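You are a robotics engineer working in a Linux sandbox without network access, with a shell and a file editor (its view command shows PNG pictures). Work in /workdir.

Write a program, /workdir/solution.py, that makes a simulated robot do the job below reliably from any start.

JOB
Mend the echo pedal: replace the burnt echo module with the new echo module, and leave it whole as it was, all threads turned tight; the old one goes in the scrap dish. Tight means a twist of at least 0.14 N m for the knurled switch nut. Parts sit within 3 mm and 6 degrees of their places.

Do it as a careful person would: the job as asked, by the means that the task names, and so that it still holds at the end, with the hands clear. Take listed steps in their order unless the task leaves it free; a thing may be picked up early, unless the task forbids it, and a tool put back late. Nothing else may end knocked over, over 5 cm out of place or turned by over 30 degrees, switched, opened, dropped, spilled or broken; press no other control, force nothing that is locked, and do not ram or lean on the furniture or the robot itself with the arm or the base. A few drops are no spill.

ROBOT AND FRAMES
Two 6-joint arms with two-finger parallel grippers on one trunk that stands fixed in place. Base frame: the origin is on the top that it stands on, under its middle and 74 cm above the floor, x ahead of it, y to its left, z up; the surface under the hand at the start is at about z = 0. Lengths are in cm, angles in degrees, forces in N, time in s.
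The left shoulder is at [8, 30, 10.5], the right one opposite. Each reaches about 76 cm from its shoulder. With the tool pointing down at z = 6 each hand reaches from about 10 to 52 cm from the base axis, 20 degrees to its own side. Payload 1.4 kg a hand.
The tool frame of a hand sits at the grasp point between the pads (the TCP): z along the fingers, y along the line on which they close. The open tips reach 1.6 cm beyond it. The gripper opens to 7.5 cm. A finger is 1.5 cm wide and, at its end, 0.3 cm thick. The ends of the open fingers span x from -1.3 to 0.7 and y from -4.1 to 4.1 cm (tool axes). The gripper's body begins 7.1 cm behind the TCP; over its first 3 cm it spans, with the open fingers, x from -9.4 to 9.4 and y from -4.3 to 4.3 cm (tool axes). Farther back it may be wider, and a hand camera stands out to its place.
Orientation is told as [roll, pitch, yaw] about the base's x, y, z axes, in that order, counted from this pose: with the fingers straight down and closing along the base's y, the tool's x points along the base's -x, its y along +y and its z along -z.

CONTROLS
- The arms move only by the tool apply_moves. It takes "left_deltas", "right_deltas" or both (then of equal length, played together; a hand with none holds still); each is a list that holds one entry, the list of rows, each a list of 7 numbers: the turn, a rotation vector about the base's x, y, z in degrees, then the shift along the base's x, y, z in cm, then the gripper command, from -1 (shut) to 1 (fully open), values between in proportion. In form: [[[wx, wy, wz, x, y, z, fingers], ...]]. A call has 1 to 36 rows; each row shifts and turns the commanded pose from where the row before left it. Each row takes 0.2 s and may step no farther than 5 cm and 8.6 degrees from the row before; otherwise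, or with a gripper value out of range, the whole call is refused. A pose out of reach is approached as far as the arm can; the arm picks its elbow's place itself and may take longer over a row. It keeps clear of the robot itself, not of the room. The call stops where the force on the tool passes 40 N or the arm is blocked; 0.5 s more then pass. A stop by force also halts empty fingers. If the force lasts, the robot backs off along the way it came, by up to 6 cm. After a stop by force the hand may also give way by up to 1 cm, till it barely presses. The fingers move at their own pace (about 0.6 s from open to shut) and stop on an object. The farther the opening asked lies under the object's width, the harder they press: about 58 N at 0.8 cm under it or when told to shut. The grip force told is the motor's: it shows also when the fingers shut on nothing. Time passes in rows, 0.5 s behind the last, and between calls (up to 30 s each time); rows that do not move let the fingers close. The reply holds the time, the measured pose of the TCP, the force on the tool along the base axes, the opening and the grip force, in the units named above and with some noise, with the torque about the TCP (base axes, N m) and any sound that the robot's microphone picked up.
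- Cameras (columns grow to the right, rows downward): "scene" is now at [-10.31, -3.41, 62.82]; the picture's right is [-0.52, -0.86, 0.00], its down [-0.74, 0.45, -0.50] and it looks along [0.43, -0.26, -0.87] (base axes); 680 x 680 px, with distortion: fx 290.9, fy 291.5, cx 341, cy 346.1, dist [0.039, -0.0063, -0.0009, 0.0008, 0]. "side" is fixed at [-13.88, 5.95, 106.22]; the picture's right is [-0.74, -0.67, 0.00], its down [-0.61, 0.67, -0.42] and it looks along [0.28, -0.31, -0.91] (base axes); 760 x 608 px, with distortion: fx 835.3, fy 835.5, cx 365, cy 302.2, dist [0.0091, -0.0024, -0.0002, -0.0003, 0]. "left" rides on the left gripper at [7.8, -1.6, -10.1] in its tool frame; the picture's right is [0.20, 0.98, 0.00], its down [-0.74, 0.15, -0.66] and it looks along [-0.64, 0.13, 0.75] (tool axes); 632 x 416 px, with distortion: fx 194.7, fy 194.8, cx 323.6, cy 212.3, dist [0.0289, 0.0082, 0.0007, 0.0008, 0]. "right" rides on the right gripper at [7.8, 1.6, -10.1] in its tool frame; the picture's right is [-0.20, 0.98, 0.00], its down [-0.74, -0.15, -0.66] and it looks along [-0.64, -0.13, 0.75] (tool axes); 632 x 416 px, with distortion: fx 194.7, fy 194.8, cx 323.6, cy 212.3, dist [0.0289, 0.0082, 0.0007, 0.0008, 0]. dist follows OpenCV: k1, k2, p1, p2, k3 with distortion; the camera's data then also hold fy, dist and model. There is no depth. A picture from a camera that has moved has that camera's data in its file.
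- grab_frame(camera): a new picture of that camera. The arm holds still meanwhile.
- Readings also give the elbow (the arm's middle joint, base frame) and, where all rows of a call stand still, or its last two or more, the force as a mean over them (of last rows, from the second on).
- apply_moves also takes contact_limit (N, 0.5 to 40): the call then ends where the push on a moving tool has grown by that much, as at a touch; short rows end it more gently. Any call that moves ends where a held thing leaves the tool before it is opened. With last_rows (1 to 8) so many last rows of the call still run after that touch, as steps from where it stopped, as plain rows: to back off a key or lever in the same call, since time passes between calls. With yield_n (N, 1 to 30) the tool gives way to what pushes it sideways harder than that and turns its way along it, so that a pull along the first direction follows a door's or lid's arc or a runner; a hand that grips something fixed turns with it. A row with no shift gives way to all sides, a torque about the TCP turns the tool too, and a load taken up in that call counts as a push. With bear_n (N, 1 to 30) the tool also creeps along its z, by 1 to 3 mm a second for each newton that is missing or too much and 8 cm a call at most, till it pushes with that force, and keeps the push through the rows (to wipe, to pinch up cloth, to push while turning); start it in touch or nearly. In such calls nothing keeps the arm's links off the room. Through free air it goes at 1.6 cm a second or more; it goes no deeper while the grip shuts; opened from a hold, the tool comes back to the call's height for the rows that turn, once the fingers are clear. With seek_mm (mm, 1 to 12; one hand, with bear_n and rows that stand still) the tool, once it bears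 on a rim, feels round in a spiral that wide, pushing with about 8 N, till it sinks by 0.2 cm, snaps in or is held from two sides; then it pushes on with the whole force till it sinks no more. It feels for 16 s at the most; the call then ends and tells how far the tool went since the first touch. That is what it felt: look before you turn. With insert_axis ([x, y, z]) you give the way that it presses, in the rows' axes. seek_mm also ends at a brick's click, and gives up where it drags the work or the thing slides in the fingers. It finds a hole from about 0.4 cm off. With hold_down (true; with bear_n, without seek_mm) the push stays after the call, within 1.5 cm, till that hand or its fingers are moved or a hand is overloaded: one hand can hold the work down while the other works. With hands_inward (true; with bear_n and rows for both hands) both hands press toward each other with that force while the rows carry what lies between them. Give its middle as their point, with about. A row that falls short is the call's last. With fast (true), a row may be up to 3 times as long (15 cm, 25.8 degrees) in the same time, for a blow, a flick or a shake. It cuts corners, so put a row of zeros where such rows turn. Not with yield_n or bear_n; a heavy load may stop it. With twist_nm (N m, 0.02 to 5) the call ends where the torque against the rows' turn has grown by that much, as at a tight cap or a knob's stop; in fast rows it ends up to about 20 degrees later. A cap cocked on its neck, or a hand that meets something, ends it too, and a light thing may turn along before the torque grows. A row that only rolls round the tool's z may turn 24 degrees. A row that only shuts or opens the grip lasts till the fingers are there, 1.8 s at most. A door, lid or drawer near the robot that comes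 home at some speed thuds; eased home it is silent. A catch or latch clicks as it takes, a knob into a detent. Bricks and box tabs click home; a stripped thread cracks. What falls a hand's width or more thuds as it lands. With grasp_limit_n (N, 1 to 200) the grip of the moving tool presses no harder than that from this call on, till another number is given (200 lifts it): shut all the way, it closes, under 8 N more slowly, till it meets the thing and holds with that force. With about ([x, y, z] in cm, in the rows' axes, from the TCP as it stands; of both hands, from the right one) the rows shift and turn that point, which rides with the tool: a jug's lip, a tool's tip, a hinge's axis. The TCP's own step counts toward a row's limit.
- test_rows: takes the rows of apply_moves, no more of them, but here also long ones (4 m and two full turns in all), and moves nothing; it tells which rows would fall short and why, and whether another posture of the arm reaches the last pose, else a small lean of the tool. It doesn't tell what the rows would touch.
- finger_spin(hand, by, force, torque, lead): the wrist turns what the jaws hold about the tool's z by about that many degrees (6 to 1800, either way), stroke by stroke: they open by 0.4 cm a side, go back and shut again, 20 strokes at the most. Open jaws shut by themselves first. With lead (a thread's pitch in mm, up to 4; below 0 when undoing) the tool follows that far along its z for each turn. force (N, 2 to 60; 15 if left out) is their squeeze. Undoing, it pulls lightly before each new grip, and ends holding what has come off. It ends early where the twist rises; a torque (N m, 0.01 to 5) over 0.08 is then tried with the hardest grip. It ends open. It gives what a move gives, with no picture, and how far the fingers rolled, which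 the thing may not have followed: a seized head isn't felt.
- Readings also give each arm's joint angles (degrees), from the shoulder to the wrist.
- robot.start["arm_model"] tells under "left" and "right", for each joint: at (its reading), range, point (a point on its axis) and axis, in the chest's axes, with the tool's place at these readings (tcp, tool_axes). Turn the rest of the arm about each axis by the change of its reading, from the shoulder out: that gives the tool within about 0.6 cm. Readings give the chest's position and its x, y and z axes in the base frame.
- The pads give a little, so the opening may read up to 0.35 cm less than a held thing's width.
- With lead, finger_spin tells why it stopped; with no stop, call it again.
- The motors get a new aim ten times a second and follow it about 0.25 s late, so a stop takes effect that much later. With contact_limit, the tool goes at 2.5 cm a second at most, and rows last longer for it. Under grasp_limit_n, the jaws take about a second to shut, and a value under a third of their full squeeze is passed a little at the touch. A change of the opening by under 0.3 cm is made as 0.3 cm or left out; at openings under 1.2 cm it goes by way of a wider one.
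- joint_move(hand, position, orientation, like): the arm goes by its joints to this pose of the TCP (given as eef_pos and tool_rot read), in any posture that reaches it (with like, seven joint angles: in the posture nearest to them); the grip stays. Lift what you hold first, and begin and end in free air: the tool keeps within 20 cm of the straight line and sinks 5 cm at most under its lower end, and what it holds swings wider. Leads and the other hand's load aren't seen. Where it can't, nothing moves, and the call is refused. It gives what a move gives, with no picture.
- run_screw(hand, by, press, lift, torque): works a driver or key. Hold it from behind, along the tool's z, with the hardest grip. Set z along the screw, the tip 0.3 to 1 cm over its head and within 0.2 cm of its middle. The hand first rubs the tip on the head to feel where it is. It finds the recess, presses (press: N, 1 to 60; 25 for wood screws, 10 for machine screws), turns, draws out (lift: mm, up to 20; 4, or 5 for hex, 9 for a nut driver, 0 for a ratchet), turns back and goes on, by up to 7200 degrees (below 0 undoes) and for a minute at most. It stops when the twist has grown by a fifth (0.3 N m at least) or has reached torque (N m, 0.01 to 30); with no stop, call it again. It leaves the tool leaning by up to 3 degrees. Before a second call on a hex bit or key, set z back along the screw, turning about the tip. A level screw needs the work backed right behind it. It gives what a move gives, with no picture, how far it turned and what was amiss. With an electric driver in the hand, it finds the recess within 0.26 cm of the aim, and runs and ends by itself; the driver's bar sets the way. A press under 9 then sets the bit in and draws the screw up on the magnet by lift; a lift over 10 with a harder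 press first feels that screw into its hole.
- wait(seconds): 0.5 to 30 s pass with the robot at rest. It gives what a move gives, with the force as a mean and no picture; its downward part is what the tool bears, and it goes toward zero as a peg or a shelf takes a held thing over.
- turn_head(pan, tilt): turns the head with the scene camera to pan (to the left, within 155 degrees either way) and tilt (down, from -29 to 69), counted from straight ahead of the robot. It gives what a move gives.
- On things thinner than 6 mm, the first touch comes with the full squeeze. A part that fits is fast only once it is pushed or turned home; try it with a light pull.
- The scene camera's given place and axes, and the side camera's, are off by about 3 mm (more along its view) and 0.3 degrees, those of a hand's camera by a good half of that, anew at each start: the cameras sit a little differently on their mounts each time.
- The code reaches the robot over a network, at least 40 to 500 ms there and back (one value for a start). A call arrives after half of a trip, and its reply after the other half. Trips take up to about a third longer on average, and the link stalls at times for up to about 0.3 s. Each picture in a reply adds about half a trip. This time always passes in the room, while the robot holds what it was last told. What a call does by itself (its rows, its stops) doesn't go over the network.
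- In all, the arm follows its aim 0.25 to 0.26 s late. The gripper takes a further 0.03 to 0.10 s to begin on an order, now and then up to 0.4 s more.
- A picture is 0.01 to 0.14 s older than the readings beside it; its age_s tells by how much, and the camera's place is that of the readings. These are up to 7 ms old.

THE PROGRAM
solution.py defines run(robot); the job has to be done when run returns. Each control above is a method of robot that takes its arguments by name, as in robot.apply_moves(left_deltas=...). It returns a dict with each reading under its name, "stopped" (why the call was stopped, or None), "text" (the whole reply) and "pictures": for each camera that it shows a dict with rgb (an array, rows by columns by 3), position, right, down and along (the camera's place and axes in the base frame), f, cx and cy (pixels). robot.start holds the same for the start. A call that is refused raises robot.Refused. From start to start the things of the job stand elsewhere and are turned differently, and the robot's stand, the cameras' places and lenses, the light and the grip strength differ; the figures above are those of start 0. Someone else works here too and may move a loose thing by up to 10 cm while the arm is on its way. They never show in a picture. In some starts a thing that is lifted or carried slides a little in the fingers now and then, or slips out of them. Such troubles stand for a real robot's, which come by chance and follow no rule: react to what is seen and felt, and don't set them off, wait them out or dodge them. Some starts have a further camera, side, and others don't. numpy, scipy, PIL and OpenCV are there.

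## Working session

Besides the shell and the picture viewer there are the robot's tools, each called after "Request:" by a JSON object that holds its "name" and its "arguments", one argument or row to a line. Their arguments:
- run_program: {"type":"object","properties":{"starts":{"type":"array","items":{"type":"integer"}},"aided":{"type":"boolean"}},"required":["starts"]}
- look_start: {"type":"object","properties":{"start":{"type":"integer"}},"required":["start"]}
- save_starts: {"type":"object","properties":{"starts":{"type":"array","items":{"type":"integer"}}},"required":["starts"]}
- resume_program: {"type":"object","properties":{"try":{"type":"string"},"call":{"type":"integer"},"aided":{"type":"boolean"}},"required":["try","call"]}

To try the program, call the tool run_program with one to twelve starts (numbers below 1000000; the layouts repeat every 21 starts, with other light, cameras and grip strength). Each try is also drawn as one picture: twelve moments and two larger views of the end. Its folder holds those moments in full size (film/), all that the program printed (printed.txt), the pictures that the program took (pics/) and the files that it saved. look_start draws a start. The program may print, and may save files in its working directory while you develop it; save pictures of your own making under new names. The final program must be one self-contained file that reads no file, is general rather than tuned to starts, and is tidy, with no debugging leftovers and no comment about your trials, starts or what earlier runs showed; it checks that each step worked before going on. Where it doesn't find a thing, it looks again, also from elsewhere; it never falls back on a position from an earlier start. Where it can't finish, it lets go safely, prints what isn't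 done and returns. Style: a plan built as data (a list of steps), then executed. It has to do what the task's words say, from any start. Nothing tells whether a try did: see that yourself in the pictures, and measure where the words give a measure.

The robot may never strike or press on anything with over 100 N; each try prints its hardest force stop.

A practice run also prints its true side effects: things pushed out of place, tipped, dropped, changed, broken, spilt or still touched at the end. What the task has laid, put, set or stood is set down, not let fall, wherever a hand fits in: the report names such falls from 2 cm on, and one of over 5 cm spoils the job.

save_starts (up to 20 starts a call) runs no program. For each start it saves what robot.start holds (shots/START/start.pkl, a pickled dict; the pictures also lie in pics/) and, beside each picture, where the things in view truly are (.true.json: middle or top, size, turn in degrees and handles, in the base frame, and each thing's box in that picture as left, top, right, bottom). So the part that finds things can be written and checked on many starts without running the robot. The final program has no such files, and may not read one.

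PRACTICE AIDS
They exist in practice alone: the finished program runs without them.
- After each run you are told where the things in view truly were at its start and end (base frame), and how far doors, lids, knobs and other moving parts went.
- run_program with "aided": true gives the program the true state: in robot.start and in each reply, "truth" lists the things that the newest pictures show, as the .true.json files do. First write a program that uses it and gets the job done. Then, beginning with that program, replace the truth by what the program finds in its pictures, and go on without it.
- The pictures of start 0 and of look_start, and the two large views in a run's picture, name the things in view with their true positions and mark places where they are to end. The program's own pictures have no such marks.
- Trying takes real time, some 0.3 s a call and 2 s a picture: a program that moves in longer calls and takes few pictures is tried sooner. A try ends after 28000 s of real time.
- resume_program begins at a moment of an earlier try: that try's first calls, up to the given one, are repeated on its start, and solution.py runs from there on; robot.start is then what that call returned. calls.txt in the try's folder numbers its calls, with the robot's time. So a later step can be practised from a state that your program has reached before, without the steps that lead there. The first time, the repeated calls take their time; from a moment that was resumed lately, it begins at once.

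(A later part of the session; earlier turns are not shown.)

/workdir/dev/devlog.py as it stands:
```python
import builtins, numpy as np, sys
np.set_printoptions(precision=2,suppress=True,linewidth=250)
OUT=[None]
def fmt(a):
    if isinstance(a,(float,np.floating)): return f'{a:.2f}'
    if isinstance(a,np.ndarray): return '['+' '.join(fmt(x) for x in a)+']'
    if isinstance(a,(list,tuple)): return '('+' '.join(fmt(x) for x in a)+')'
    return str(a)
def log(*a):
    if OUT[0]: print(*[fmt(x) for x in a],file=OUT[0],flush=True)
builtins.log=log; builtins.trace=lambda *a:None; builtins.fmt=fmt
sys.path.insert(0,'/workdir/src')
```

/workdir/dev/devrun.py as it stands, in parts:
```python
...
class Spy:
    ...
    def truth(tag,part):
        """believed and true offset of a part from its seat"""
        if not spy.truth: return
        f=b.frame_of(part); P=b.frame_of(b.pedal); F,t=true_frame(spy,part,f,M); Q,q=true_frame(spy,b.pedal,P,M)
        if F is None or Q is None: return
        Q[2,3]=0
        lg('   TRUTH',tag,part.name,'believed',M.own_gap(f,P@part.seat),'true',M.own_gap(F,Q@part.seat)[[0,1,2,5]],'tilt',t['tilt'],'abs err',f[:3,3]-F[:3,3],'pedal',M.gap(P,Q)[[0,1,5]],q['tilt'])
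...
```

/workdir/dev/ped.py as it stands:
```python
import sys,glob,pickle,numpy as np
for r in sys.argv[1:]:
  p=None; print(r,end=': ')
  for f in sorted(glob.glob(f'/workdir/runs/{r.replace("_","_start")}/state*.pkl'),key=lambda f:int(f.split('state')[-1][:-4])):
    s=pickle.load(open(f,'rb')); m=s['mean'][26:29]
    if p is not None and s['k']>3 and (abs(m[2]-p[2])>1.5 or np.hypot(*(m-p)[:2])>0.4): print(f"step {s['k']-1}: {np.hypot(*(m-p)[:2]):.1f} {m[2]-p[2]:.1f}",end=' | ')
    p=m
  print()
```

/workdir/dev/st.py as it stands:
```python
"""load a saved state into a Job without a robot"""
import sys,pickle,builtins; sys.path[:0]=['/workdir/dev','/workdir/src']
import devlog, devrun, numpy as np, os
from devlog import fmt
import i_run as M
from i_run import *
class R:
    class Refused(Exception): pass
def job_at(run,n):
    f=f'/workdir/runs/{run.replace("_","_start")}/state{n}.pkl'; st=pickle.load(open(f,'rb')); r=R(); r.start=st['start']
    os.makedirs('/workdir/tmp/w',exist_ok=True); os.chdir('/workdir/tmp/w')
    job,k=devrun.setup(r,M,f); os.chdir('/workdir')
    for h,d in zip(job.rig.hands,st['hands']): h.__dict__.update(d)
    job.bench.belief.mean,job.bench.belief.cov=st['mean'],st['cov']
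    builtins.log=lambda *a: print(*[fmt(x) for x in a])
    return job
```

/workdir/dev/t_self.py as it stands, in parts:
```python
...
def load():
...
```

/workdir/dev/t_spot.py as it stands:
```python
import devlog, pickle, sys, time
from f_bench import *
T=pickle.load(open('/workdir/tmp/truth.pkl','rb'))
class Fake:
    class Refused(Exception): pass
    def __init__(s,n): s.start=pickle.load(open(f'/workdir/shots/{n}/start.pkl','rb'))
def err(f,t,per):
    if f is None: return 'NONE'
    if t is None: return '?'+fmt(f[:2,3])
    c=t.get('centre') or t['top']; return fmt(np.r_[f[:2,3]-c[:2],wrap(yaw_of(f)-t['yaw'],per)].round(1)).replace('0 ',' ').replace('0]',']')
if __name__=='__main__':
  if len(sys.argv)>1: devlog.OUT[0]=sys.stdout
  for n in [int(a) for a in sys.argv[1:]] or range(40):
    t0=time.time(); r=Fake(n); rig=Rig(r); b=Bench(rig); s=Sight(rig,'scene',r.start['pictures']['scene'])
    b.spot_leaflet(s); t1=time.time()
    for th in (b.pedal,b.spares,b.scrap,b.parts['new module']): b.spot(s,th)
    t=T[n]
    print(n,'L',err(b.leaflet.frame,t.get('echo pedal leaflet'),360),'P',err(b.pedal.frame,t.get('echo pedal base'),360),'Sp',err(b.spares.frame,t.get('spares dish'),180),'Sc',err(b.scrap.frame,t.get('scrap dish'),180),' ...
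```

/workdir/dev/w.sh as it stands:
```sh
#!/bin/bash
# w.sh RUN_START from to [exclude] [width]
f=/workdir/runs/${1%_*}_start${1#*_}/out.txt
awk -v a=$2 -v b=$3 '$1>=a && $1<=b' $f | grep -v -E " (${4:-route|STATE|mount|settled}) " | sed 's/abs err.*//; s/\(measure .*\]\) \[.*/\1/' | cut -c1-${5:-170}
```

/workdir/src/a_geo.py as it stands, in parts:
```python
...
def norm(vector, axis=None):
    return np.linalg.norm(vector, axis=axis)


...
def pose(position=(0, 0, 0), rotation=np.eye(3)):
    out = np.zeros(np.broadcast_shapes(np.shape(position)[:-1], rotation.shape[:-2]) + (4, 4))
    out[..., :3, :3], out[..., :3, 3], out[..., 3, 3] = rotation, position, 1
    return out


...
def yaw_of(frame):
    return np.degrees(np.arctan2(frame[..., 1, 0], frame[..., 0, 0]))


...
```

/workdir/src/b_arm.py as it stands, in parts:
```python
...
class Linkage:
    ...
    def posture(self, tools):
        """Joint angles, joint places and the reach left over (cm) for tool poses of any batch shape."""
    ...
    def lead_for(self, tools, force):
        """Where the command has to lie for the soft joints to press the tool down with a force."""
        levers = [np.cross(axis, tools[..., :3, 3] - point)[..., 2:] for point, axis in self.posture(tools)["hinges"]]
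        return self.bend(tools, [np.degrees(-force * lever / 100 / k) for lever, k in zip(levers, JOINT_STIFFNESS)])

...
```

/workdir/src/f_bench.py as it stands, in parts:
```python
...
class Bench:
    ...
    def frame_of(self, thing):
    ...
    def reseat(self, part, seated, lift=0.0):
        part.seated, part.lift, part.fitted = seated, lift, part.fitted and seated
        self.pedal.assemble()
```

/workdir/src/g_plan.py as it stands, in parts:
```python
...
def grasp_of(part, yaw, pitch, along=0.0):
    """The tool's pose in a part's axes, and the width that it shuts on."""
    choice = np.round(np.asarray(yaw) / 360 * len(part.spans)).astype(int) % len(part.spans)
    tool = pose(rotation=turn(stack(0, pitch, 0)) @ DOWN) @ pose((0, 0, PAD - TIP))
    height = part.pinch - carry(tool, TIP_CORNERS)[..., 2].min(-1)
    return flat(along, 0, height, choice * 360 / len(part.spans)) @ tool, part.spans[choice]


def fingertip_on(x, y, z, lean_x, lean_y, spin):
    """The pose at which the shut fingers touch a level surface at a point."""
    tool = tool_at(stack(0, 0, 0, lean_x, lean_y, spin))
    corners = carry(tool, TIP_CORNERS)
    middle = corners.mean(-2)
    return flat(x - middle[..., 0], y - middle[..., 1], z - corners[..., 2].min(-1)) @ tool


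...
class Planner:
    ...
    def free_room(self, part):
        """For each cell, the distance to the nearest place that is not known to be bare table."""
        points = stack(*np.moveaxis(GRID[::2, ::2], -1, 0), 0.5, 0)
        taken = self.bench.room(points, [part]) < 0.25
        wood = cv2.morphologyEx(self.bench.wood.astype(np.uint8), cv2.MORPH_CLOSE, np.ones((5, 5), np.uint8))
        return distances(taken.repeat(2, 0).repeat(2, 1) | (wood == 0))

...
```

```bash
cd /workdir; dev/w.sh 041_16 245 290 "STATE|mount|settled|route" 200 | head -60; echo; dev/w.sh 041_16 395 470 "STATE|mount|settled|route|touch" 200 | head -80
```

```text
245 shut nut 2.05 2.15
246 stroke 0.55 False [0.27 -0.96 0.13 -2.30 -0.13 -1.13] [-1.00 -8.40 0.00] [0.32 -0.20 -0.08] 2.05
250 measure right pedal 0.93 184 4.37 [0.01 0.33 0.02 -0.08 -0.13 0.62]
250 gauge nut 0.92 43.50 [0.01 0.01 0.59 0.00 0.02 -0.00] was 0.55
250    TRUTH seat nut believed [0.00 0.00 0.59 0.00 0.00 0.00] true [-0.04 0.05 0.55 141.00] tilt 0 
254 shut nut 2.08 2.15
255 stroke 0.59 False [0.39 -1.11 0.19 -2.62 -0.43 -1.60] [1.10 2.80 1.00] [0.19 -0.04 -0.11] 2.08
259 measure right pedal 0.90 187 9.45 [0.00 0.37 0.04 -0.04 -0.11 1.24]
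259 gauge nut 0.84 45.60 [0.01 0.00 0.66 0.01 0.02 -0.00] was 0.59
259    TRUTH seat nut believed [0.00 0.00 0.66 0.00 0.00 0.00] true [-0.04 -0.06 0.55 -70.00] tilt 0 
261 shut nut 1.96 2.15
262 stroke 0.66 False [0.50 -1.28 0.09 -3.31 0.20 -0.71] [-1.10 -8.30 -0.10] [0.06 -0.03 -0.10] 1.95
263 lift test 1.94
264 pedal lift 1.94 0.22 1.94
271 measure right pedal 0.74 188 8.87 [-0.03 0.41 -0.01 0.10 -0.02 1.17]
271 measure right pedal 0.74 188 1.46 [-0.04 0.41 -0.03 0.03 -0.03 1.29]
271 measure right pedal 0.74 188 0.12 [-0.04 0.41 -0.03 -0.01 -0.02 1.32]
271 gauge nut 0.24 30.00 [0.00 -0.00 -0.10 0.00 0.00 0.00] was 0.66
272 measure right pedal 0.74 188 0.40 [0.01 0.01 -0.01 -0.03 -0.01 0.14]
272 measure right pedal 0.74 188 0.08 [0.01 0.01 -0.01 -0.03 0.00 0.17]
272 measure right pedal 0.73 188 0.07 [0.01 0.01 -0.01 -0.03 0.00 0.20]
272 gauge nut 0.30 42.30 [0.01 0.00 0.46 -0.01 0.00 0.00] was 0.66
272 TROUBLE unscrew the nut is not on its seat
276 == park nut
277 spot nut ()
278 spot nut ()
279 spot nut ()
280 spot nut ()
283 spot nut ()
284 spot nut ()
287 spot nut ()
288 spot nut ()

399 measure left new module 0.94 46 0.07 [0.01 -0.01 0.01 -0.02 -0.09 0.10]
399 measure left pedal 0.85 283 0.55 [-0.02 0.00 0.01 -0.02 -0.02 0.10]
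399    TRUTH observe new module believed [0.10 0.00 0.34 0.25 -0.25 -0.28] true [0.08 -0.06 0.40 0.00] tilt 1 
399 borne [0.10 0.00 0.34 0.25 -0.25 -0.28] [-0.30 0.00 1.40]
403 measure left new module 0.96 44 0.04 [-0.00 0.01 0.01 -0.04 0.07 -0.02]
403 measure left pedal 0.89 277 2.46 [-0.09 -0.04 -0.02 -0.12 0.11 -0.01]
403    TRUTH observe new module believed [-0.02 0.02 0.07 0.18 0.21 0.24] true [0.04 0.03 0.10 1.00] tilt 1 
403 borne [-0.02 0.02 0.07 0.18 0.21 0.24] [-0.20 -1.20 2.80]
407 measure left pedal 0.91 480 0.24 [-0.02 -0.07 -0.04 -0.13 0.10 0.04]
407 gauge new module 0.97 73.20 [0.01 0.00 0.09 0.01 0.02 0.04] was 0.12
407    TRUTH seat new module believed [0.00 0.00 0.09 0.00 0.00 0.00] true [0.04 0.03 0.10 1.00] tilt 0 
407 askew 0.00
407 best left [0.71 0.65 167.72] 0.20
409 measure left pedal 0.90 343 0.31 [-0.05 -0.04 -0.02 0.02 0.17 -0.08]
412 measure left pedal 0.91 301 0.12 [0.00 0.01 -0.00 0.03 0.08 -0.01]
416    !! apply_moves (heard: snap)
416 holding left [-0.27 -0.12 23.62] [0.01 0.18 -0.13 0.86 0.11 -0.10]
420 measure left pedal 0.90 315 0.75 [-0.06 -0.03 -0.04 -0.18 0.21 0.09]
420 gauge new module 0.93 67.20 [0.01 0.01 0.09 -0.03 0.01 -0.04] was 0.09
420    TRUTH seat new module believed [0.00 0.00 0.09 0.00 0.00 0.00] true [0.04 0.03 0.00 0.00] tilt 0 
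420 == fit cover 0.30
420 best left [-7.31 1.69 0.53] 0.43
422 measure left cover 0.99 212 2.60 [-0.00 0.26 0.31 0.57 -0.32 -0.71]
426 measure left cover 0.98 212 0.73 [0.04 0.05 0.00 -0.00 -0.13 -0.07]
431 measure left cover 0.97 182 0.11 [0.00 0.05 0.03 0.13 0.04 0.02]
436 shut cover 5.76 5.80
438 measure left cover 0.96 145 1.43 [-0.16 0.01 0.02 0.07 -0.20 0.17]
440 measure left cover 0.90 145 0.11 [-0.00 0.01 -0.00 0.13 0.05 -0.01]
440 measure left pedal 0.79 460 1.56 [-0.20 0.05 -0.10 -0.26 0.16 0.16]
440    TRUTH observe cover believed [0.73 6.90 6.35 1.01 -0.21 -0.37] true [0.69 6.81 6.25 0.00] tilt 1 
444 measure left cover 0.93 144 0.11 [0.00 0.00 -0.01 0.15 -0.06 -0.01]
444    TRUTH observe cover believed [0.15 -0.00 5.28 0.24 -0.03 0.00] true [0.13 -0.05 5.25 0.00] tilt 0 
447 measure left cover 0.95 144 0.03 [-0.00 -0.00 0.00 -0.06 0.04 0.02]
447    TRUTH observe cover believed [0.16 0.07 2.20 -0.09 -0.08 0.12] true [0.22 -0.01 2.15 0.00] tilt 0 
458 measure left cover 0.93 117 0.03 [-0.00 0.00 -0.00 -0.00 0.06 0.01]
458    TRUTH observe cover believed [0.15 -0.02 0.20 -0.10 0.08 0.07] true [0.04 -0.09 0.15 0.00] tilt 0 
458 borne [0.15 -0.02 0.20 -0.10 0.08 0.07] [0.80 -1.20 3.60]
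462 measure left pedal 0.90 236 3.49 [0.12 -0.04 -0.06 -0.13 0.36 0.06]
462 gauge cover 0.98 188.00 [-0.00 -0.00 0.26 0.01 0.37 0.06] was 0.24
462    TRUTH seat cover believed [0.00 0.00 0.26 0.00 0.00 0.00] true [0.04 -0.09 0.15 0.00] tilt 1 
462 askew 0.00
462 == screw_on nut 0.90
462 best left [-10.33 -18.34 0.00] 2.67
464 measure left nut 0.46 35 10.19 [-1.29 -1.24 -0.08 -0.16 0.26 -0.64]
464 measure left nut 0.37 44 7.27 [2.95 0.64 0.20 -0.29 -0.40 0.15]
464 TROUBLE screw_on the nut is not where it was
466 spot nut ()
467 spot nut ()
468 spot nut ()
470 spot nut ()
```

```bash
cd /workdir; grep -h -E "==|best|place" runs/041_start19/out.txt | cut -c1-120 | sed -n 1,60p | awk '{printf "%s | ", $0} END {print ""}'; cat dev/t_plan.py | head -40; cat dev/t_dry.py | head -80
```

```text
0 == survey | 11 == calibrate left | 17 == calibrate right | 24 == pull_off knob 3 | 24 best left [15.25 -25.58 3.01 0.80 -3.55 35.95 83.15] 7.25 | 48 == park knob 3 | 51 place knob 3 [15.98 6.00 -44.52] 1.53 | 62 == pull_off knob 2 | 62 best left [110.09 4.92 1.35 -1.06 16.04 23.11 76.36] 5.36 | 91 == park knob 2 | 94 place knob 2 [14.60 12.39 25.41] 1.71 | 106 == pull_off knob 1 | 106 best left [160.35 17.25 -1.82 0.78 -2.43 25.66 78.32] 4.32 | 132 == park knob 1 | 135 place knob 1 [23.31 25.70 84.59] 1.50 | 146 == unscrew nut | 146 best right [75.19 129.10 -7.10 -0.19 -0.45 -24.46 113.12] 4.86 | 308 == park nut | 311 place nut [28.12 -3.05 -42.86] 1.21 | 324 == lift_off cover | 324 best left [-18.60 -4.98 0.01] 0.19 | 346 == park cover | 346 place cover [28.13 30.62 -88.51] 93.34 | 347 place cover [16.59 22.39 -108.74] 94.13 | 348 place cover [33.76 -6.49 19.75] 38.47 | 348 place cover [34.14 -6.74 -160.69] 37.88 | 349 place cover [7.05 55.00 53.00] 8.48 | 358 == pull_off burnt module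 | 358 best left [16.39 -12.86 -2.27 -1.29 37.75 16.14 -160.58] 8.37 | 382 == discard burnt module | 385 place burnt module [-0.00 0.00 -7.20] 0.03 | 385 place burnt module [-0.01 0.00 -7.58] 0.03 | 388 place burnt module [-0.01 0.01 -3.70] 0.03 | 397 == plug_in new module 0.25 | 402 best left [94.33 -22.76 0.00] 36.52 | 402 best left [103.25 -21.59 0.00] 33.93 | 403 best left [133.33 -22.80 0.00] 36.52 | 403 best left [120.12 -21.56 0.00] 33.93 | 404 best left [99.75 -22.81 0.00] 36.52 | 404 best left [94.71 -21.59 0.00] 33.93 | 405 best left [97.96 -22.80 0.00] 36.52 | 405 best left [128.17 -21.60 0.00] 33.93 | 406 best left [101.30 -22.78 0.00] 36.52 | 406 best left [115.55 -21.58 0.00] 33.93 | 407 best left [77.98 -22.77 0.00] 36.52 | 407 best left [68.50 -21.57 0.00] 33.93 | 
from t_spot import *
from g_plan import *
def world(n):
    r=Fake(n); rig=Rig(r); b=Bench(rig); s=Sight(rig,'scene',r.start['pictures']['scene']); t=T[n]
    b.spot_leaflet(s); p=t['echo pedal base']; b.put(b.pedal,flat(*p['centre'][:2],0,p['yaw']))
    for k in (n%21,n%21+21):
        if k in T:
            m=T[k].get('new echo module'); sc=T[k].get('scrap dish')
            if m: b.put(b.spares,flat(*m['centre'][:2],0,m['yaw'])); b.put(b.parts['new module'],b.spares.frame)
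            if sc: b.put(b.scrap,flat(*(sc.get('top') or sc['centre'])[:2],0,sc['yaw']))
    b.chart([s]); return rig,b,Planner(b)
if __name__=='__main__':
  for n in [int(a) for a in sys.argv[1:]] or range(21):
    rig,b,pl=world(n); P=b.parts; print(n,fmt(b.pedal.frame[:2,3]),fmt(yaw_of(b.pedal.frame))); devlog.OUT[0]=sys.stdout; t0=time.time()
    def tryit(f,*a):
        try: return f(*a)
        except Trouble as e: print('   TROUBLE',e)
    for k in (3,2,1):
        tryit(pl.pull,P[f'knob {k}']); P[f'knob {k}'].seated=False; b.pedal.assemble()
    tryit(pl.screwing,P['nut']); P['nut'].seated=False
    pl.grasp(P['cover'],[b.frame_of(P['cover'])]); P['cover'].seated=False; b.pedal.assemble()
    tryit(pl.pull,P['burnt module']); P['burnt module'].seated=False
    m=P['new module']
    if m.frame is not None: pl.grasp(m,[m.frame,b.frame_of(b.pedal)@m.seat])
    print('  time',round(time.time()-t0,1)); devlog.OUT[0]=None
"""Kinematic dry run with a fixed picture, to catch plain bugs."""
import sys,pickle,os; sys.path.insert(0,'/workdir/dev'); import devrun, h_job as M, numpy as np
from scipy.spatial.transform import Rotation
class R:
    class Refused(Exception): pass
    def __init__(s,n):
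        s.start=pickle.load(open(f'/workdir/shots/{n}/start.pkl','rb')); s.r={k:v for k,v in s.start.items()}; s.r['stopped']=None; s.r['text']=''
    def turn_head(s,**k): return s.r
    def grab_frame(s,camera): return dict(pictures=s.start['pictures'],text='')
    def apply_moves(s,**k):
        for h in('left','right'):
            for row in k.get(h+'_deltas',[[]])[0]:
                assert np.linalg.norm(row[:3])<=8.6 and np.linalg.norm(row[3:6])<=5,row
                s.r[h+'_eef_pos']=np.array(s.r[h+'_eef_pos'])+row[3:6]
                s.r[h+'_tool_rot']=(Rotation.from_rotvec(row[:3],degrees=True)*Rotation.from_euler('xyz',s.r[h+'_tool_rot'],degrees=True)).as_euler('xyz',degrees=True)
        return s.r
os.chdir('/workdir/tmp'); devrun.play(R(int(sys.argv[1])),M,[("survey",),("calibrate","left")]); print(open('out.txt').read())
```

View /workdir/runs/041_start19/film/11_717s.png

```text
The path /workdir/runs/041_start19/film/11_717s.png does not exist. Please provide a valid path.
```

```bash
cd /workdir; ls runs/041_start19/film; cat dev/t_spot.py | head -20; python - <<'E'
import sys; sys.path.insert(0,'dev')
from st import *
job=job_at('041_19',346)
b=job.bench
free=job.planner.free_room(job.parts['cover'])
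im=np.zeros(free.shape+(3,),np.uint8); im[...,1]=np.clip(free*40,0,255); im[...,0]=b.wood*120; im[...,2]=(b.from_clutter==0)*255
im=cv2.resize(im[::-1,::-1],None,fx=2.4,fy=2.4,interpolation=cv2.INTER_NEAREST)
f=cv2.imread('/workdir/runs/041_start19/pics/'+sorted(os.listdir('/workdir/runs/041_start19/pics'))[0]) 
import glob
sc=[cv2.imread(p) for p in sorted(glob.glob('/workdir/runs/041_start19/pics/*scene.png'))[:3]]
print(sorted(glob.glob('/workdir/runs/041_start19/pics/*scene.png'))[:4])
top=np.hstack([cv2.resize(s,(595,595)) for s in sc[-2:]])
cv2.imwrite('tmp/v.png',np.vstack([top,im[:,:1190]]))
for t in (b.pedal,b.spares,b.scrap,b.leaflet): print(t.name,fmt(t.frame[:2,3]),yaw_of(t.frame))
job=job_at('041_19',397); print(job.parts['new module'].frame)
job=job_at('041_19',408) if os.path.exists('/workdir/runs/041_start19/state408.pkl') else job_at('041_19',407); print(job.parts['new module'].frame, job.bench.spares.frame)
E
```

```text
00_0s.png
01_17s.png
02_48s.png
03_83s.png
04_126s.png
05_156s.png
06_223s.png
07_293s.png
08_410s.png
09_513s.png
10_666s.png
11_684s.png
import devlog, pickle, sys, time
from f_bench import *
T=pickle.load(open('/workdir/tmp/truth.pkl','rb'))
class Fake:
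    class Refused(Exception): pass
    def __init__(s,n): s.start=pickle.load(open(f'/workdir/shots/{n}/start.pkl','rb'))
def err(f,t,per):
    if f is None: return 'NONE'
    if t is None: return '?'+fmt(f[:2,3])
    c=t.get('centre') or t['top']; return fmt(np.r_[f[:2,3]-c[:2],wrap(yaw_of(f)-t['yaw'],per)].round(1)).replace('0 ',' ').replace('0]',']')
if __name__=='__main__':
  if len(sys.argv)>1: devlog.OUT[0]=sys.stdout
  for n in [int(a) for a in sys.argv[1:]] or range(40):
    t0=time.time(); r=Fake(n); rig=Rig(r); b=Bench(rig); s=Sight(rig,'scene',r.start['pictures']['scene'])
    b.spot_leaflet(s); t1=time.time()
    for th in (b.pedal,b.spares,b.scrap,b.parts['new module']): b.spot(s,th)
    t=T[n]
    print(n,'L',err(b.leaflet.frame,t.get('echo pedal leaflet'),360),'P',err(b.pedal.frame,t.get('echo pedal base'),360),'Sp',err(b.spares.frame,t.get('spares dish'),180),'Sc',err(b.scrap.frame,t.get('scrap dish'),180),'M',err(b.parts['new module'].frame,t.get('new echo module'),180),round(t1-t0,1),round(time.time()-t1,1))
['/workdir/runs/041_start19/pics/000_scene.png', '/workdir/runs/041_start19/pics/002_scene.png', '/workdir/runs/041_start19/pics/009_scene.png', '/workdir/runs/041_start19/pics/010_scene.png']
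pedal [24.25 10.72] -80.30667922608725
spares dish [16.49 40.53] -96.79074910311213
scrap dish [17.02 -7.88] -66.59716923719803
leaflet [43.47 22.46] -88.51881092649961
None
[[-0.22  0.97  0.   20.81]
 [-0.97 -0.22 -0.   40.57]
 [-0.    0.    1.    0.4 ]
 [ 0.    0.    0.    1.  ]] [[-0.12  0.99  0.   16.49]
 [-0.99 -0.12 -0.   40.53]
 [-0.    0.    1.    0.  ]
 [ 0.    0.    0.    1.  ]]
```

View /workdir/tmp/v.png

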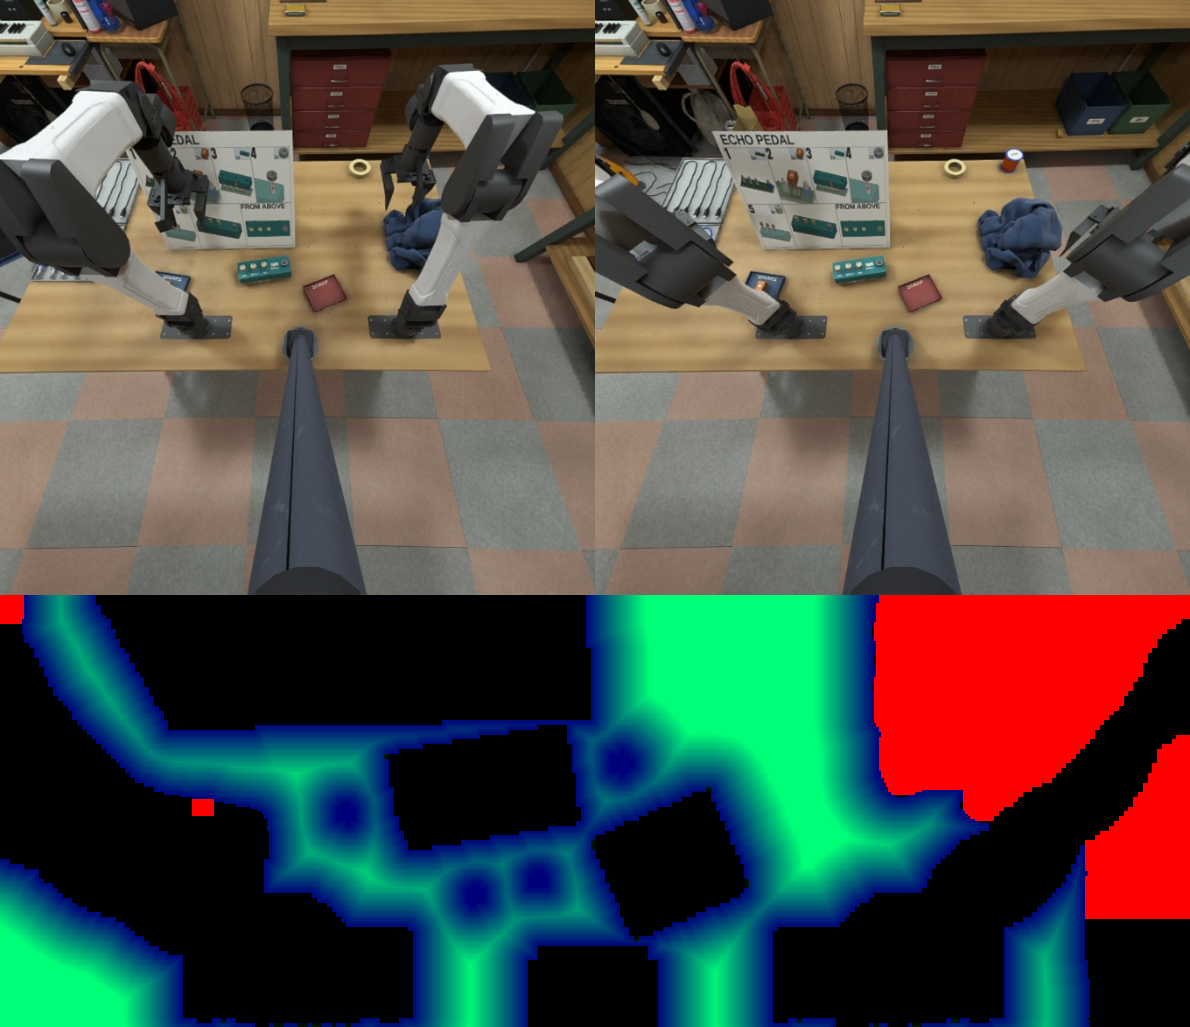

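```bash
cd /workdir; grep -h "spot" runs/041_start19/out.txt | cut -c1-220; python - <<'E'
import pickle
T=pickle.load(open('/workdir/tmp/truth.pkl','rb'))
for n in range(21):
    for k in (n,n+21):
        t=T.get(k,{})
        if 'new echo module' in t and 'spares dish' in t:
            m,d=t['new echo module'],t['spares dish']; print(k,m['centre'],m['yaw'],d.get('centre') or d['top'],d['yaw'],'pedal',t['echo pedal base']['centre'][:2],t['echo pedal base']['yaw'],'scrap',(t.get('scrap dish') or {}).get('top',(t.get('scrap dish') or {}).get('centre'))); break
    else: print(n,list(T[n]))
E
ls runs/041_start19/pics | tail -12
```

```text
8 spot pedal ((0.74 407.30 [24.28 10.74 -0.23]) (0.90 406.50 [24.25 10.72 -0.16]))
8 spot spares dish ()
8 spot scrap dish ((0.97 190.90 [17.02 -7.88 -0.45]))
9 spot spares dish ()
11 spot spares dish ((0.95 165.00 [16.49 40.53 -0.48]) (0.73 135.40 [15.07 39.30 0.75]))
388 spot scrap dish ((0.90 137.00 [16.26 -8.12 0.20]))
398 spot new module ()
399 spot new module ()
400 spot new module ()
402 spot new module ((0.70 68.30 [20.19 40.28 -0.22]) (0.95 76.10 [20.81 40.57 0.01]))
0 ['echo pedal base', 'echo pedal cover', 'new echo module', 'knurled switch nut', 'pedal knob', 'scrap dish', 'patch lead', 'power plug', 'patch lead tray']
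1 ['echo pedal base', 'echo pedal cover', 'new echo module', 'knurled switch nut', 'pedal knob', 'scrap dish', 'patch lead', 'power plug', 'echo pedal leaflet', 'patch plug', 'patch lead tray']
2 [18.6, 34.6, 1.3] -90.0 [19.0, 34.6, 0.7] -90.0 pedal [19.8, 11.9] -31.0 scrap [14.9, -11.0, 0.4]
3 ['echo pedal base', 'echo pedal cover', 'new echo module', 'knurled switch nut', 'pedal knob', 'scrap dish', 'patch lead', 'power plug', 'echo pedal leaflet', 'patch lead tray']
4 ['echo pedal base', 'echo pedal cover', 'new echo module', 'knurled switch nut', 'pedal knob', 'scrap dish', 'patch lead', 'power plug', 'patch plug', 'patch lead tray']
5 ['echo pedal base', 'echo pedal cover', 'new echo module', 'knurled switch nut', 'pedal knob', 'scrap dish', 'patch lead', 'power plug', 'patch lead tray', 'echo pedal leaflet']
6 ['echo pedal base', 'echo pedal cover', 'new echo module', 'knurled switch nut', 'pedal knob', 'scrap dish', 'power plug', 'patch lead', 'patch plug', 'echo pedal leaflet']
7 [16.1, 40.4, 1.3] -79.0 [16.5, 40.4, 0.7] -79.0 pedal [13.7, 13.1] -94.0 scrap [14.1, -8.7, 0.4]
8 ['echo pedal base', 'echo pedal cover', 'new echo module', 'knurled switch nut', 'pedal knob', 'scrap dish', 'patch lead', 'power plug', 'patch plug', 'patch lead tray']
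9 [20.8, 35.0, 1.3] -82.0 [21.2, 35.1, 0.7] -82.0 pedal [16.4, 13.5] -88.0 scrap [20.9, -13.1, 0.4]
10 ['echo pedal base', 'echo pedal cover', 'new echo module', 'knurled switch nut', 'pedal knob', 'patch lead', 'power plug', 'patch lead tray']
11 [21.2, 40.5, 1.3] -95.0 [21.6, 40.5, 0.7] -95.0 pedal [17.2, 10.7] -65.0 scrap [14.0, -5.5, 0.4]
12 ['echo pedal base', 'echo pedal cover', 'new echo module', 'knurled switch nut', 'pedal knob', 'scrap dish', 'power plug', 'patch lead', 'patch plug']
13 ['echo pedal base', 'echo pedal cover', 'new echo module', 'knurled switch nut', 'pedal knob', 'scrap dish', 'power plug', 'patch lead', 'patch plug']
14 ['echo pedal base', 'echo pedal cover', 'new echo module', 'knurled switch nut', 'pedal knob', 'scrap dish', 'patch lead', 'power plug', 'patch lead tray']
15 ['echo pedal base', 'echo pedal cover', 'new echo module', 'knurled switch nut', 'pedal knob', 'scrap dish', 'patch lead', 'power plug', 'patch plug', 'patch lead tray']
16 [18.2, 40.4, 1.3] -113.0 [18.6, 40.2, 0.7] -113.0 pedal [21.7, 16.0] -122.0 scrap [19.3, -11.1, 0.4]
17 ['echo pedal base', 'echo pedal cover', 'new echo module', 'knurled switch nut', 'pedal knob', 'scrap dish', 'patch lead', 'power plug', 'patch plug', 'patch lead tray']
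18 ['echo pedal base', 'echo pedal cover', 'new echo module', 'knurled switch nut', 'pedal knob', 'scrap dish', 'patch lead', 'power plug', 'patch plug', 'patch lead tray']
19 [18.2, 40.7, 1.3] -99.0 [18.6, 40.6, 0.7] -99.0 pedal [23.9, 11.0] -80.0 scrap [16.5, -7.6, 0.4]
20 ['echo pedal base', 'echo pedal cover', 'new echo module', 'knurled switch nut', 'pedal knob', 'scrap dish', 'patch lead', 'power plug', 'echo pedal leaflet', 'patch plug', 'patch lead tray']
435_left.json
435_left.png
443_left.json
443_left.png
444_left.json
444_left.png
445_scene.json
445_scene.png
446_side.json
446_side.png
448_left.json
448_left.png
```

```bash
cd /workdir; for d in runs/038_* runs/039_* runs/041_*; do echo "${d##*/}: $(awk '/== screw_on/{f=1} /== plug_in knob 1/{f=0} f && /TRUTH observe nut/{l=$0} f && / borne /{split(l,a,"believed"); gsub(/[\[\]]/,"",a[2]); split(a[2],b," "); printf "%s/%s ", b[3], b[10]} f&&/TRUTH seat nut/&&n<2{n++; split($0,a,"believed"); gsub(/[\[\]]/,"",a[2]); split(a[2],b," "); printf "[seat %s/%s] ", b[3], b[10]}' $d/out.txt)"; done; echo; for d in runs/038_* runs/039_* runs/041_*; do echo "${d##*/}: $(awk '/== fit cover/{f=1} /== screw_on/{f=0} f && /TRUTH observe cover/{l=$0} f && / borne /{split(l,a,"believed"); gsub(/[\[\]]/,"",a[2]); split(a[2],b," "); printf "%s/%s ", b[3], b[10]} f&&/TRUTH seat cover/&&n<2{n++; split($0,a,"believed"); gsub(/[\[\]]/,"",a[2]); split(a[2],b," "); printf "[seat %s/%s] ", b[3], b[10]}' $d/out.txt) KNOBS $(awk '/== plug_in knob 1/{f=1} f && /TRUTH observe knob/{l=$0} f && / borne /{split(l,a,"believed"); gsub(/[\[\]]/,"",a[2]); split(a[2],b," "); printf "%s/%s ", b[3], b[10]} f&&/TRUTH seat knob/{split($0,a,"believed"); gsub(/[\[\]]/,"",a[2]); split(a[2],b," "); y=b[11]; z=b[3]"/"b[10]} f&&/askew/{printf "[%s ask %s true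 %s] ", z, $3, y}' $d/out.txt)"; done
```

```text
038_start0: 0.64/0.55 [seat 0.56/0.55] [seat 0.54/0.55] 
038_start1: 
038_start3: 0.74/0.65 [seat 0.61/0.55] [seat 0.65/0.55] 
038_start5: 
038_start7: 1.73/1.45 0.86/0.55 [seat 0.69/0.55] [seat 0.61/0.55] 
038_start9: 0.71/0.55 [seat 0.60/0.55] [seat 0.68/0.55] 
039_start10: 
039_start11: 1.54/1.25 0.80/0.55 [seat 0.66/0.55] [seat 0.71/0.55] 
039_start12: 0.60/0.65 [seat 0.66/0.55] [seat 0.69/0.55] 
039_start22: 0.79/0.55 [seat 0.73/0.55] [seat 0.66/0.55] 
039_start23: 0.61/0.55 [seat 0.13/0.55] [seat 0.56/0.55] 
039_start25: 0.74/0.55 [seat 0.61/0.55] [seat 0.63/0.55] 
039_start27: 0.64/0.55 [seat 0.54/0.55] [seat 0.77/0.55] 
039_start29: 
041_start13: 
041_start14: 
041_start15: 0.84/0.65 [seat 0.72/0.55] [seat 0.75/0.55] 
041_start16: 
041_start17: 0.89/0.65 [seat 0.90/0.55] [seat 0.79/0.55] 
041_start18: 
041_start19: 
041_start20: 0.70/0.55 [seat 0.77/0.55] [seat 0.84/0.55] 
041_start50: 1.82/1.45 0.92/0.65 0.94/0.55 0.93/0.55 0.94/0.55 0.91/0.55 0.92/0.55 0.92/0.55 

038_start0: 0.01/0.05 [seat 0.01/0.05]  KNOBS 0.57/0.70 0.22/0.30 [0.07/0.10 ask 5.20 true 5.00] 0.02/0.10 [0.00/0.10 ask -2.98 true -1.00] 0.03/0.10 [0.09/0.10 ask -0.73 true 0.00] -0.02/0.10 [0.07/0.10 ask -1.87 true -1.00] 
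038_start1:  KNOBS 
038_start3: 0.05/0.05 [seat 0.00/0.05]  KNOBS 0.87/1.00 0.87/1.00 0.88/1.00 -0.02/0.10 [0.00/0.10 ask 6.96 true 5.00] 0.77/0.80 0.03/0.10 [0.04/0.10 ask 0.85 true 0.00] 0.72/0.80 0.55/0.60 0.00/0.10 [0.00/0.10 ask 0.05 true 0.00] 0.82/0.90 -0.02/0.10 [0.15/0.10 ask 0.91 true 0.00] 
038_start5: 1.23/1.45 1.30/1.45 1.23/1.45 1.24/1.45 1.47/1.45 1.71/1.75 1.52/1.55 1.59/1.45 1.73/1.65 1.56/1.45 2.00/1.75 1.74/1.55 1.60/1.45 2.05/1.75 1.92/1.45  KNOBS 
038_start7: 0.14/0.05 [seat 0.01/0.05]  KNOBS 0.67/0.80 -0.03/0.10 [0.15/0.10 ask 1.19 true 1.00] 1.01/1.00 0.37/0.30 [0.07/0.10 ask -15.74 true -13.00] 0.93/0.90 0.13/0.10 [0.02/0.10 ask 2.84 true 3.00] 0.09/0.10 [0.12/0.10 ask 0.43 true 1.00] 
038_start9: 0.12/0.05 [seat 0.01/0.05]  KNOBS 0.32/0.20 [0.11/0.10 ask -19.12 true -19.00] 0.76/0.90 0.18/0.30 [0.11/0.10 ask -1.10 true -4.00] 0.88/0.80 0.20/0.10 [0.05/0.10 ask 1.53 true 2.00] 1.02/1.00 0.90/0.80 0.83/0.70 0.17/0.10 [0.17/0.10 ask 0.42 true 1.00] 
039_start10:  KNOBS 
039_start11: 0.28/0.15 [seat 0.01/0.05]  KNOBS 0.12/0.10 [0.11/0.10 ask -2.58 true -2.00] 0.93/0.90 0.83/0.80 0.71/0.70 0.13/0.10 [0.08/0.10 ask -0.09 true 0.00] 0.94/0.90 0.97/1.00 0.04/0.10 [0.13/0.10 ask 2.28 true 3.00] 
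039_start12: 0.18/0.05 [seat 0.00/0.05]  KNOBS -0.08/0.10 [0.07/0.10 ask 1.60 true 2.00] 0.72/0.80 0.21/0.20 [0.12/0.10 ask -1.83 true 1.00] 0.93/1.00 0.79/0.80 0.21/0.20 [0.03/0.10 ask 2.27 true 3.00] 
039_start22: 0.28/0.15 [seat 0.02/0.15]  KNOBS 0.81/0.80 0.08/0.10 [0.19/0.10 ask 1.52 true 1.00] 0.81/0.80 0.05/0.10 [0.18/0.10 ask -2.53 true -1.00] 0.04/0.10 [0.10/0.10 ask -3.13 true -3.00] 
039_start23: 0.15/0.05 [seat 0.01/0.05]  KNOBS 0.78/0.80 0.09/0.10 [0.41/0.10 ask -0.44 true 1.00] 0.14/0.10 [0.21/0.10 ask -0.82 true 0.00] 0.07/0.10 [0.11/0.10 ask 3.62 true 3.00] 
039_start25: 1.00/0.95 0.06/0.05 [seat 0.00/0.05]  KNOBS 0.77/0.80 0.03/0.10 [0.16/0.10 ask -0.43 true -2.00] 0.05/0.10 [0.14/0.10 ask 1.12 true 2.00] 0.73/0.80 0.03/0.10 [0.11/0.10 ask 0.80 true 1.00] 
039_start27: 0.24/0.05 [seat 0.01/0.05]  KNOBS 0.78/0.80 0.02/0.10 [0.15/0.10 ask 2.51 true 0.00] -0.03/0.10 [0.08/0.10 ask -1.65 true -1.00] 0.89/0.80 0.15/0.10 [0.13/0.10 ask 0.93 true 0.00] 
039_start29:  KNOBS 
041_start13: 0.27/0.15 [seat 0.32/0.05]  KNOBS 
041_start14:  KNOBS 
041_start15: 0.14/0.05 [seat 0.17/0.05]  KNOBS 0.20/0.10 [0.29/0.10 ask 0.36 true 2.00] 0.17/0.10 [0.24/0.10 ask 0.83 true -2.00] 0.92/0.80 0.20/0.10 [0.30/0.10 ask 0.38 true 1.00] 
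041_start16: 0.20/0.15 [seat 0.26/0.15]  KNOBS 
041_start17: 0.37/0.15 0.20/0.05 [seat 0.22/0.05]  KNOBS 1.09/0.80 0.34/0.10 [0.28/0.10 ask -0.12 true -1.00] 1.04/0.80 0.33/0.10 [0.30/0.10 ask 1.06 true -1.00] 0.20/0.10 [0.35/0.10 ask -3.30 true 0.00] 
041_start18: 0.22/0.05 [seat 0.27/0.05]  KNOBS 
041_start19:  KNOBS 
041_start20: 1.07/1.05 0.14/0.05 [seat 0.17/0.05]  KNOBS 0.22/0.10 [0.27/0.10 ask -0.83 true -3.00] 0.25/0.10 [0.32/0.10 ask -1.84 true -3.00] 0.24/0.10 [0.26/0.10 ask -3.89 true -4.00] 
041_start50: 0.09/0.05 [seat 0.13/0.05]  KNOBS 
```

```bash
cd /workdir; for d in runs/039_start1* runs/039_start2[2357] runs/041_*; do echo "${d##*/}: $(grep -E ' stroke |== (screw_on|unscrew)' $d/out.txt | grep -v True | awk '/==/{printf "\n   "; next} {gsub(/[\[\]]/,""); printf "%.1f ", sqrt($5*$5+$6*$6)}' | cut -c1-110)"; done; python dev/ped.py 041_16 041_15 041_20 2>&1 | cut -c1-400
```

```text
039_start10: 
   0.1 0.0 0.0 0.0 0.1 0.1 0.0 0.1 0.0 0.1 0.0 0.1 0.1 0.0 0.1 0.0 0.0 0.1 0.1 0.1 0.1 0.1 0.1 
039_start11: 
   0.2 0.2 0.2 0.2 0.2 0.2 0.2 0.3 0.2 0.3 0.3 0.2 0.3 0.3 0.2 0.2 
   0.3 0.5 0.4 0.5 0.4 0.4 0.4 0.3 0.5 0.4 0.5 0.4 0.4 0.2 0.3 0.5 0.6 0.7 0.8 0.9 1.0 
039_start12: 
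   0.2 0.1 0.3 0.2 0.2 0.1 0.2 0.2 0.1 0.1 0.1 0.3 0.3 0.3 0.3 0.5 
   0.2 0.2 0.3 0.3 0.3 0.5 0.4 0.5 0.6 0.6 0.7 0.7 0.8 0.9 0.2 0.2 0.2 0.2 0.3 0.3 0.3 0.3 0.3 0.4 
039_start22: 
   0.3 0.5 0.6 0.6 1.0 1.1 1.3 1.3 1.5 0.5 0.5 0.6 0.5 0.6 0.6 0.6 0.6 0.7 0.7 0.6 
   0.2 0.2 0.2 0.2 0.3 0.3 0.2 0.2 0.1 0.2 0.3 0.3 0.3 0.1 0.1 0.1 0.0 0.1 0.0 0.0 
039_start23: 
   0.2 0.1 0.1 0.3 0.4 0.2 0.2 0.2 0.2 0.3 0.3 0.3 0.3 0.2 
   0.1 0.1 0.2 0.3 0.2 0.3 0.3 0.2 0.3 0.3 0.2 0.2 0.2 0.1 0.2 0.2 0.1 0.1 0.1 0.1 
039_start25: 
   0.1 0.1 0.1 0.1 0.1 0.2 0.2 0.2 0.1 0.2 0.2 0.2 0.4 0.2 
   0.1 0.1 0.0 0.1 0.1 0.1 0.1 0.1 0.2 0.1 0.0 0.0 0.1 0.1 0.0 0.1 0.0 0.0 0.0 0.0 0.0 0.0 0.0 0.1 0.0 0.0 0.0
039_start27: 
   0.2 0.1 0.2 0.2 0.2 0.2 0.2 0.2 0.2 0.3 0.2 0.2 0.1 0.2 
   0.1 0.2 0.1 0.1 0.1 0.2 0.3 0.2 0.1 0.2 0.2 0.1 0.1 0.2 0.2 0.2 0.0 0.1 0.1 0.0 0.0 0.0 0.1 0.1 0.1 0.2 0.2
041_start13: 
   0.2 0.9 0.4 0.1 0.1 0.1 0.1 0.1 0.2 0.2 0.2 0.5 0.4 0.5 0.5 
   
041_start14: 
   0.1 0.1 0.1 0.1 0.0 0.1 0.1 0.1 0.1 0.2 0.2 0.2 0.1 0.1 0.1 
041_start15: 
   0.1 0.1 0.1 0.1 0.1 0.1 0.1 0.2 0.1 0.1 0.1 0.2 0.1 0.1 
   0.1 0.1 0.1 0.0 0.0 0.1 0.1 0.0 0.1 0.1 0.1 0.0 0.0 0.0 0.0 0.1 0.0 0.1 0.1 0.1 0.1 0.1 0.1 0.1 0.1 0.1 
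041_start16: 
   0.1 0.4 0.0 0.1 0.3 0.2 0.3 0.4 0.5 0.5 0.8 1.0 1.0 1.2 1.4 
   
041_start17: 
   0.1 0.4 0.2 0.3 0.5 0.6 0.6 0.5 0.6 0.6 0.6 0.3 0.6 0.6 0.2 0.3 0.2 0.2 0.2 0.2 0.2 0.3 0.2 0.3 0.3 0.3 0.2
   0.1 0.1 0.1 0.1 0.1 0.1 0.2 0.2 0.1 0.2 0.2 0.1 0.1 0.2 0.2 0.2 0.2 0.2 0.1 0.2 0.1 0.3 0.3 0.2 0.2 0.2 0.2
041_start18: 
   0.2 0.8 0.4 0.3 0.2 0.3 0.3 0.3 0.4 0.3 0.4 0.5 0.5 0.5 0.7 
   
041_start19: 
   0.1 0.2 0.2 0.3 0.2 0.3 0.2 0.3 0.2 0.3 0.1 0.2 0.4 0.3 0.4 0.4 0.5 0.6 
041_start20: 
   0.2 0.2 0.2 0.2 0.2 0.3 0.4 0.3 0.4 0.3 0.4 0.4 0.5 0.4 
   0.0 0.0 0.1 0.0 0.1 0.2 0.2 0.2 0.1 0.1 0.2 0.2 0.1 0.1 0.1 0.1 0.1 0.1 0.1 0.1 0.1 0.1 0.1 0.1 0.1 0.0 0.0
041_start50: 
   0.2 0.3 0.3 0.3 0.2 0.3 0.3 0.3 0.3 0.2 0.3 0.3 0.3 0.3 0.3 0.2 
   
041_16: step 11: 0.9 7.4 | step 13: 0.2 -5.3 | step 15: 0.4 5.0 | 
041_15: 
041_20: 
```

```bash
cd /workdir; cat > dev/t_gap.py <<'E'
import sys; sys.path.insert(0,'/workdir/dev')
from st import *
def parts(link,tools):
    j,hull=link.posture(tools),link.hull(tools,3.0)
    shoulder, upper = j["shoulder"], j["elbow"] - j["shoulder"]
    own = [(shoulder, 5.3), (0.35 * shoulder + 0.65 * link.base - 4.3 * UP, 5.3)]
    own += [(shoulder + share * upper, 4.4) for share in (0.2, 0.4, 0.6)]
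    own=np.array([[*p,r] for p,r in own]); out=[]
    for nm,B,sl in (('stand',link.stand,slice(0,-4)),('own',own,slice(20,-10))):
        idx=np.arange(len(hull))[sl]
        d=norm(hull[sl][:,None,:3]-B[None,:,:3],2)-hull[sl][:,None,3]-B[None,:,3]
        i,k=np.unravel_index(np.argmin(d),d.shape); out+=[nm,idx[i],k,d[i,k]]
    return out
E
python - <<'E'
import sys; sys.path.insert(0,'/workdir/dev')
from t_gap import *
import json,glob
# read poses from the pictures' camera data
def read_of(job,hand,f):
    d=json.load(open(f)); 
    axes=np.column_stack([d[k] for k in ('right','down','along')]); told=pose(d['position'],Rotation.from_matrix(axes).as_matrix())
    return told@inv(hand.told_mount)
job=job_at('041_13',299); R=job.rig.hands[1]
job.bench.reseat(job.parts['nut'],True) if not job.parts['nut'].hand else None
nutf=job.frame_of(job.pedal)@job.parts['nut'].seat
for yaw in np.linspace(-21,134,10):
    t=pose(nutf[:3,3])@grasp_of(job.parts['nut'],yaw,0.0)[0]; a=R.aim(t); print(f'{yaw:6.1f}',fmt(parts(R.link,a)),fmt(parts(R.link,t)),fmt(gap(t,a)))
job=job_at('041_14',391); L=job.rig.hands[0]
for h in [(-1.10,-1.06,7.39,-23.39,-64.77),(-0.94,-1.04,11.75,-34.83,-82.10),(-1.21,-1.08,6.09,-24.89,-68.55)]:
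    hold=job.frame_of(job.pedal)@fingertip_on(h[0],h[1],BOARD_Z,*h[2:]); a=L.aim(hold); print(fmt(gap(hold,a)))
    for f in (0,3,5.5,8): print('  ',f,fmt(parts(L.link,L.link.lead_for(a,f))))
E
ls runs/041_start14/state*
```

```text
 -21.0 (stand 5 16 4.59 own 39 0 6.16) (stand 1 16 4.31 own 25 0 6.03) [-0.77 0.34 0.38 -1.16 -1.00 -2.02]
  -3.8 (stand 1 16 4.86 own 39 0 6.78) (stand 1 16 4.45 own 25 0 6.52) [-0.88 0.37 0.42 -1.12 -1.04 -2.02]
  13.4 (stand 1 16 5.29 own 45 0 6.71) (stand 1 16 4.75 own 25 0 7.21) [-0.98 0.36 0.46 -1.08 -1.09 -2.02]
  30.7 (stand 1 16 5.86 own 45 0 4.40) (stand 1 16 5.19 own 45 0 5.26) [-1.08 0.32 0.50 -1.01 -1.15 -2.02]
  47.9 (stand 0 16 6.02 own 45 0 2.67) (stand 0 16 5.64 own 45 0 3.30) [-1.15 0.25 0.54 -0.95 -1.20 -2.02]
  65.1 (stand 0 16 5.66 own 45 0 1.84) (stand 0 16 5.17 own 45 0 2.03) [-1.19 0.15 0.57 -0.87 -1.26 -2.02]
  82.3 (stand 0 16 5.37 own 45 0 2.24) (stand 0 16 4.76 own 45 0 1.88) [-1.19 0.04 0.59 -0.79 -1.31 -2.02]
  99.6 (stand 4 16 5.17 own 45 0 3.80) (stand 0 16 4.45 own 45 0 3.02) [-1.16 -0.09 0.61 -0.71 -1.36 -2.02]
 116.8 (stand 4 16 5.08 own 45 0 5.86) (stand 0 16 4.31 own 45 0 4.89) [-1.09 -0.20 0.61 -0.64 -1.39 -2.02]
 134.0 (stand 10 16 5.10 own 41 0 7.02) (stand 4 16 4.33 own 24 0 6.46) [-0.99 -0.29 0.61 -0.58 -1.42 -2.02]
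runs/041_start14/state0.pkl
runs/041_start14/state110.pkl
runs/041_start14/state140.pkl
runs/041_start14/state15.pkl
runs/041_start14/state153.pkl
runs/041_start14/state22.pkl
runs/041_start14/state269.pkl
runs/041_start14/state283.pkl
runs/041_start14/state304.pkl
runs/041_start14/state315.pkl
runs/041_start14/state393.pkl
runs/041_start14/state53.pkl
runs/041_start14/state66.pkl
runs/041_start14/state9.pkl
runs/041_start14/state96.pklTraceback (most recent call last):
  File "<stdin>", line 14, in <module>
  File "/workdir/dev/st.py", line 10, in job_at
    f=f'/workdir/runs/{run.replace("_","_start")}/state{n}.pkl'; st=pickle.load(open(f,'rb')); r=R(); r.start=st['start']
                                                                                ~~~~^^^^^^^^
FileNotFoundError: [Errno 2] No such file or directory: '/workdir/runs/041_start14/state391.pkl'
```

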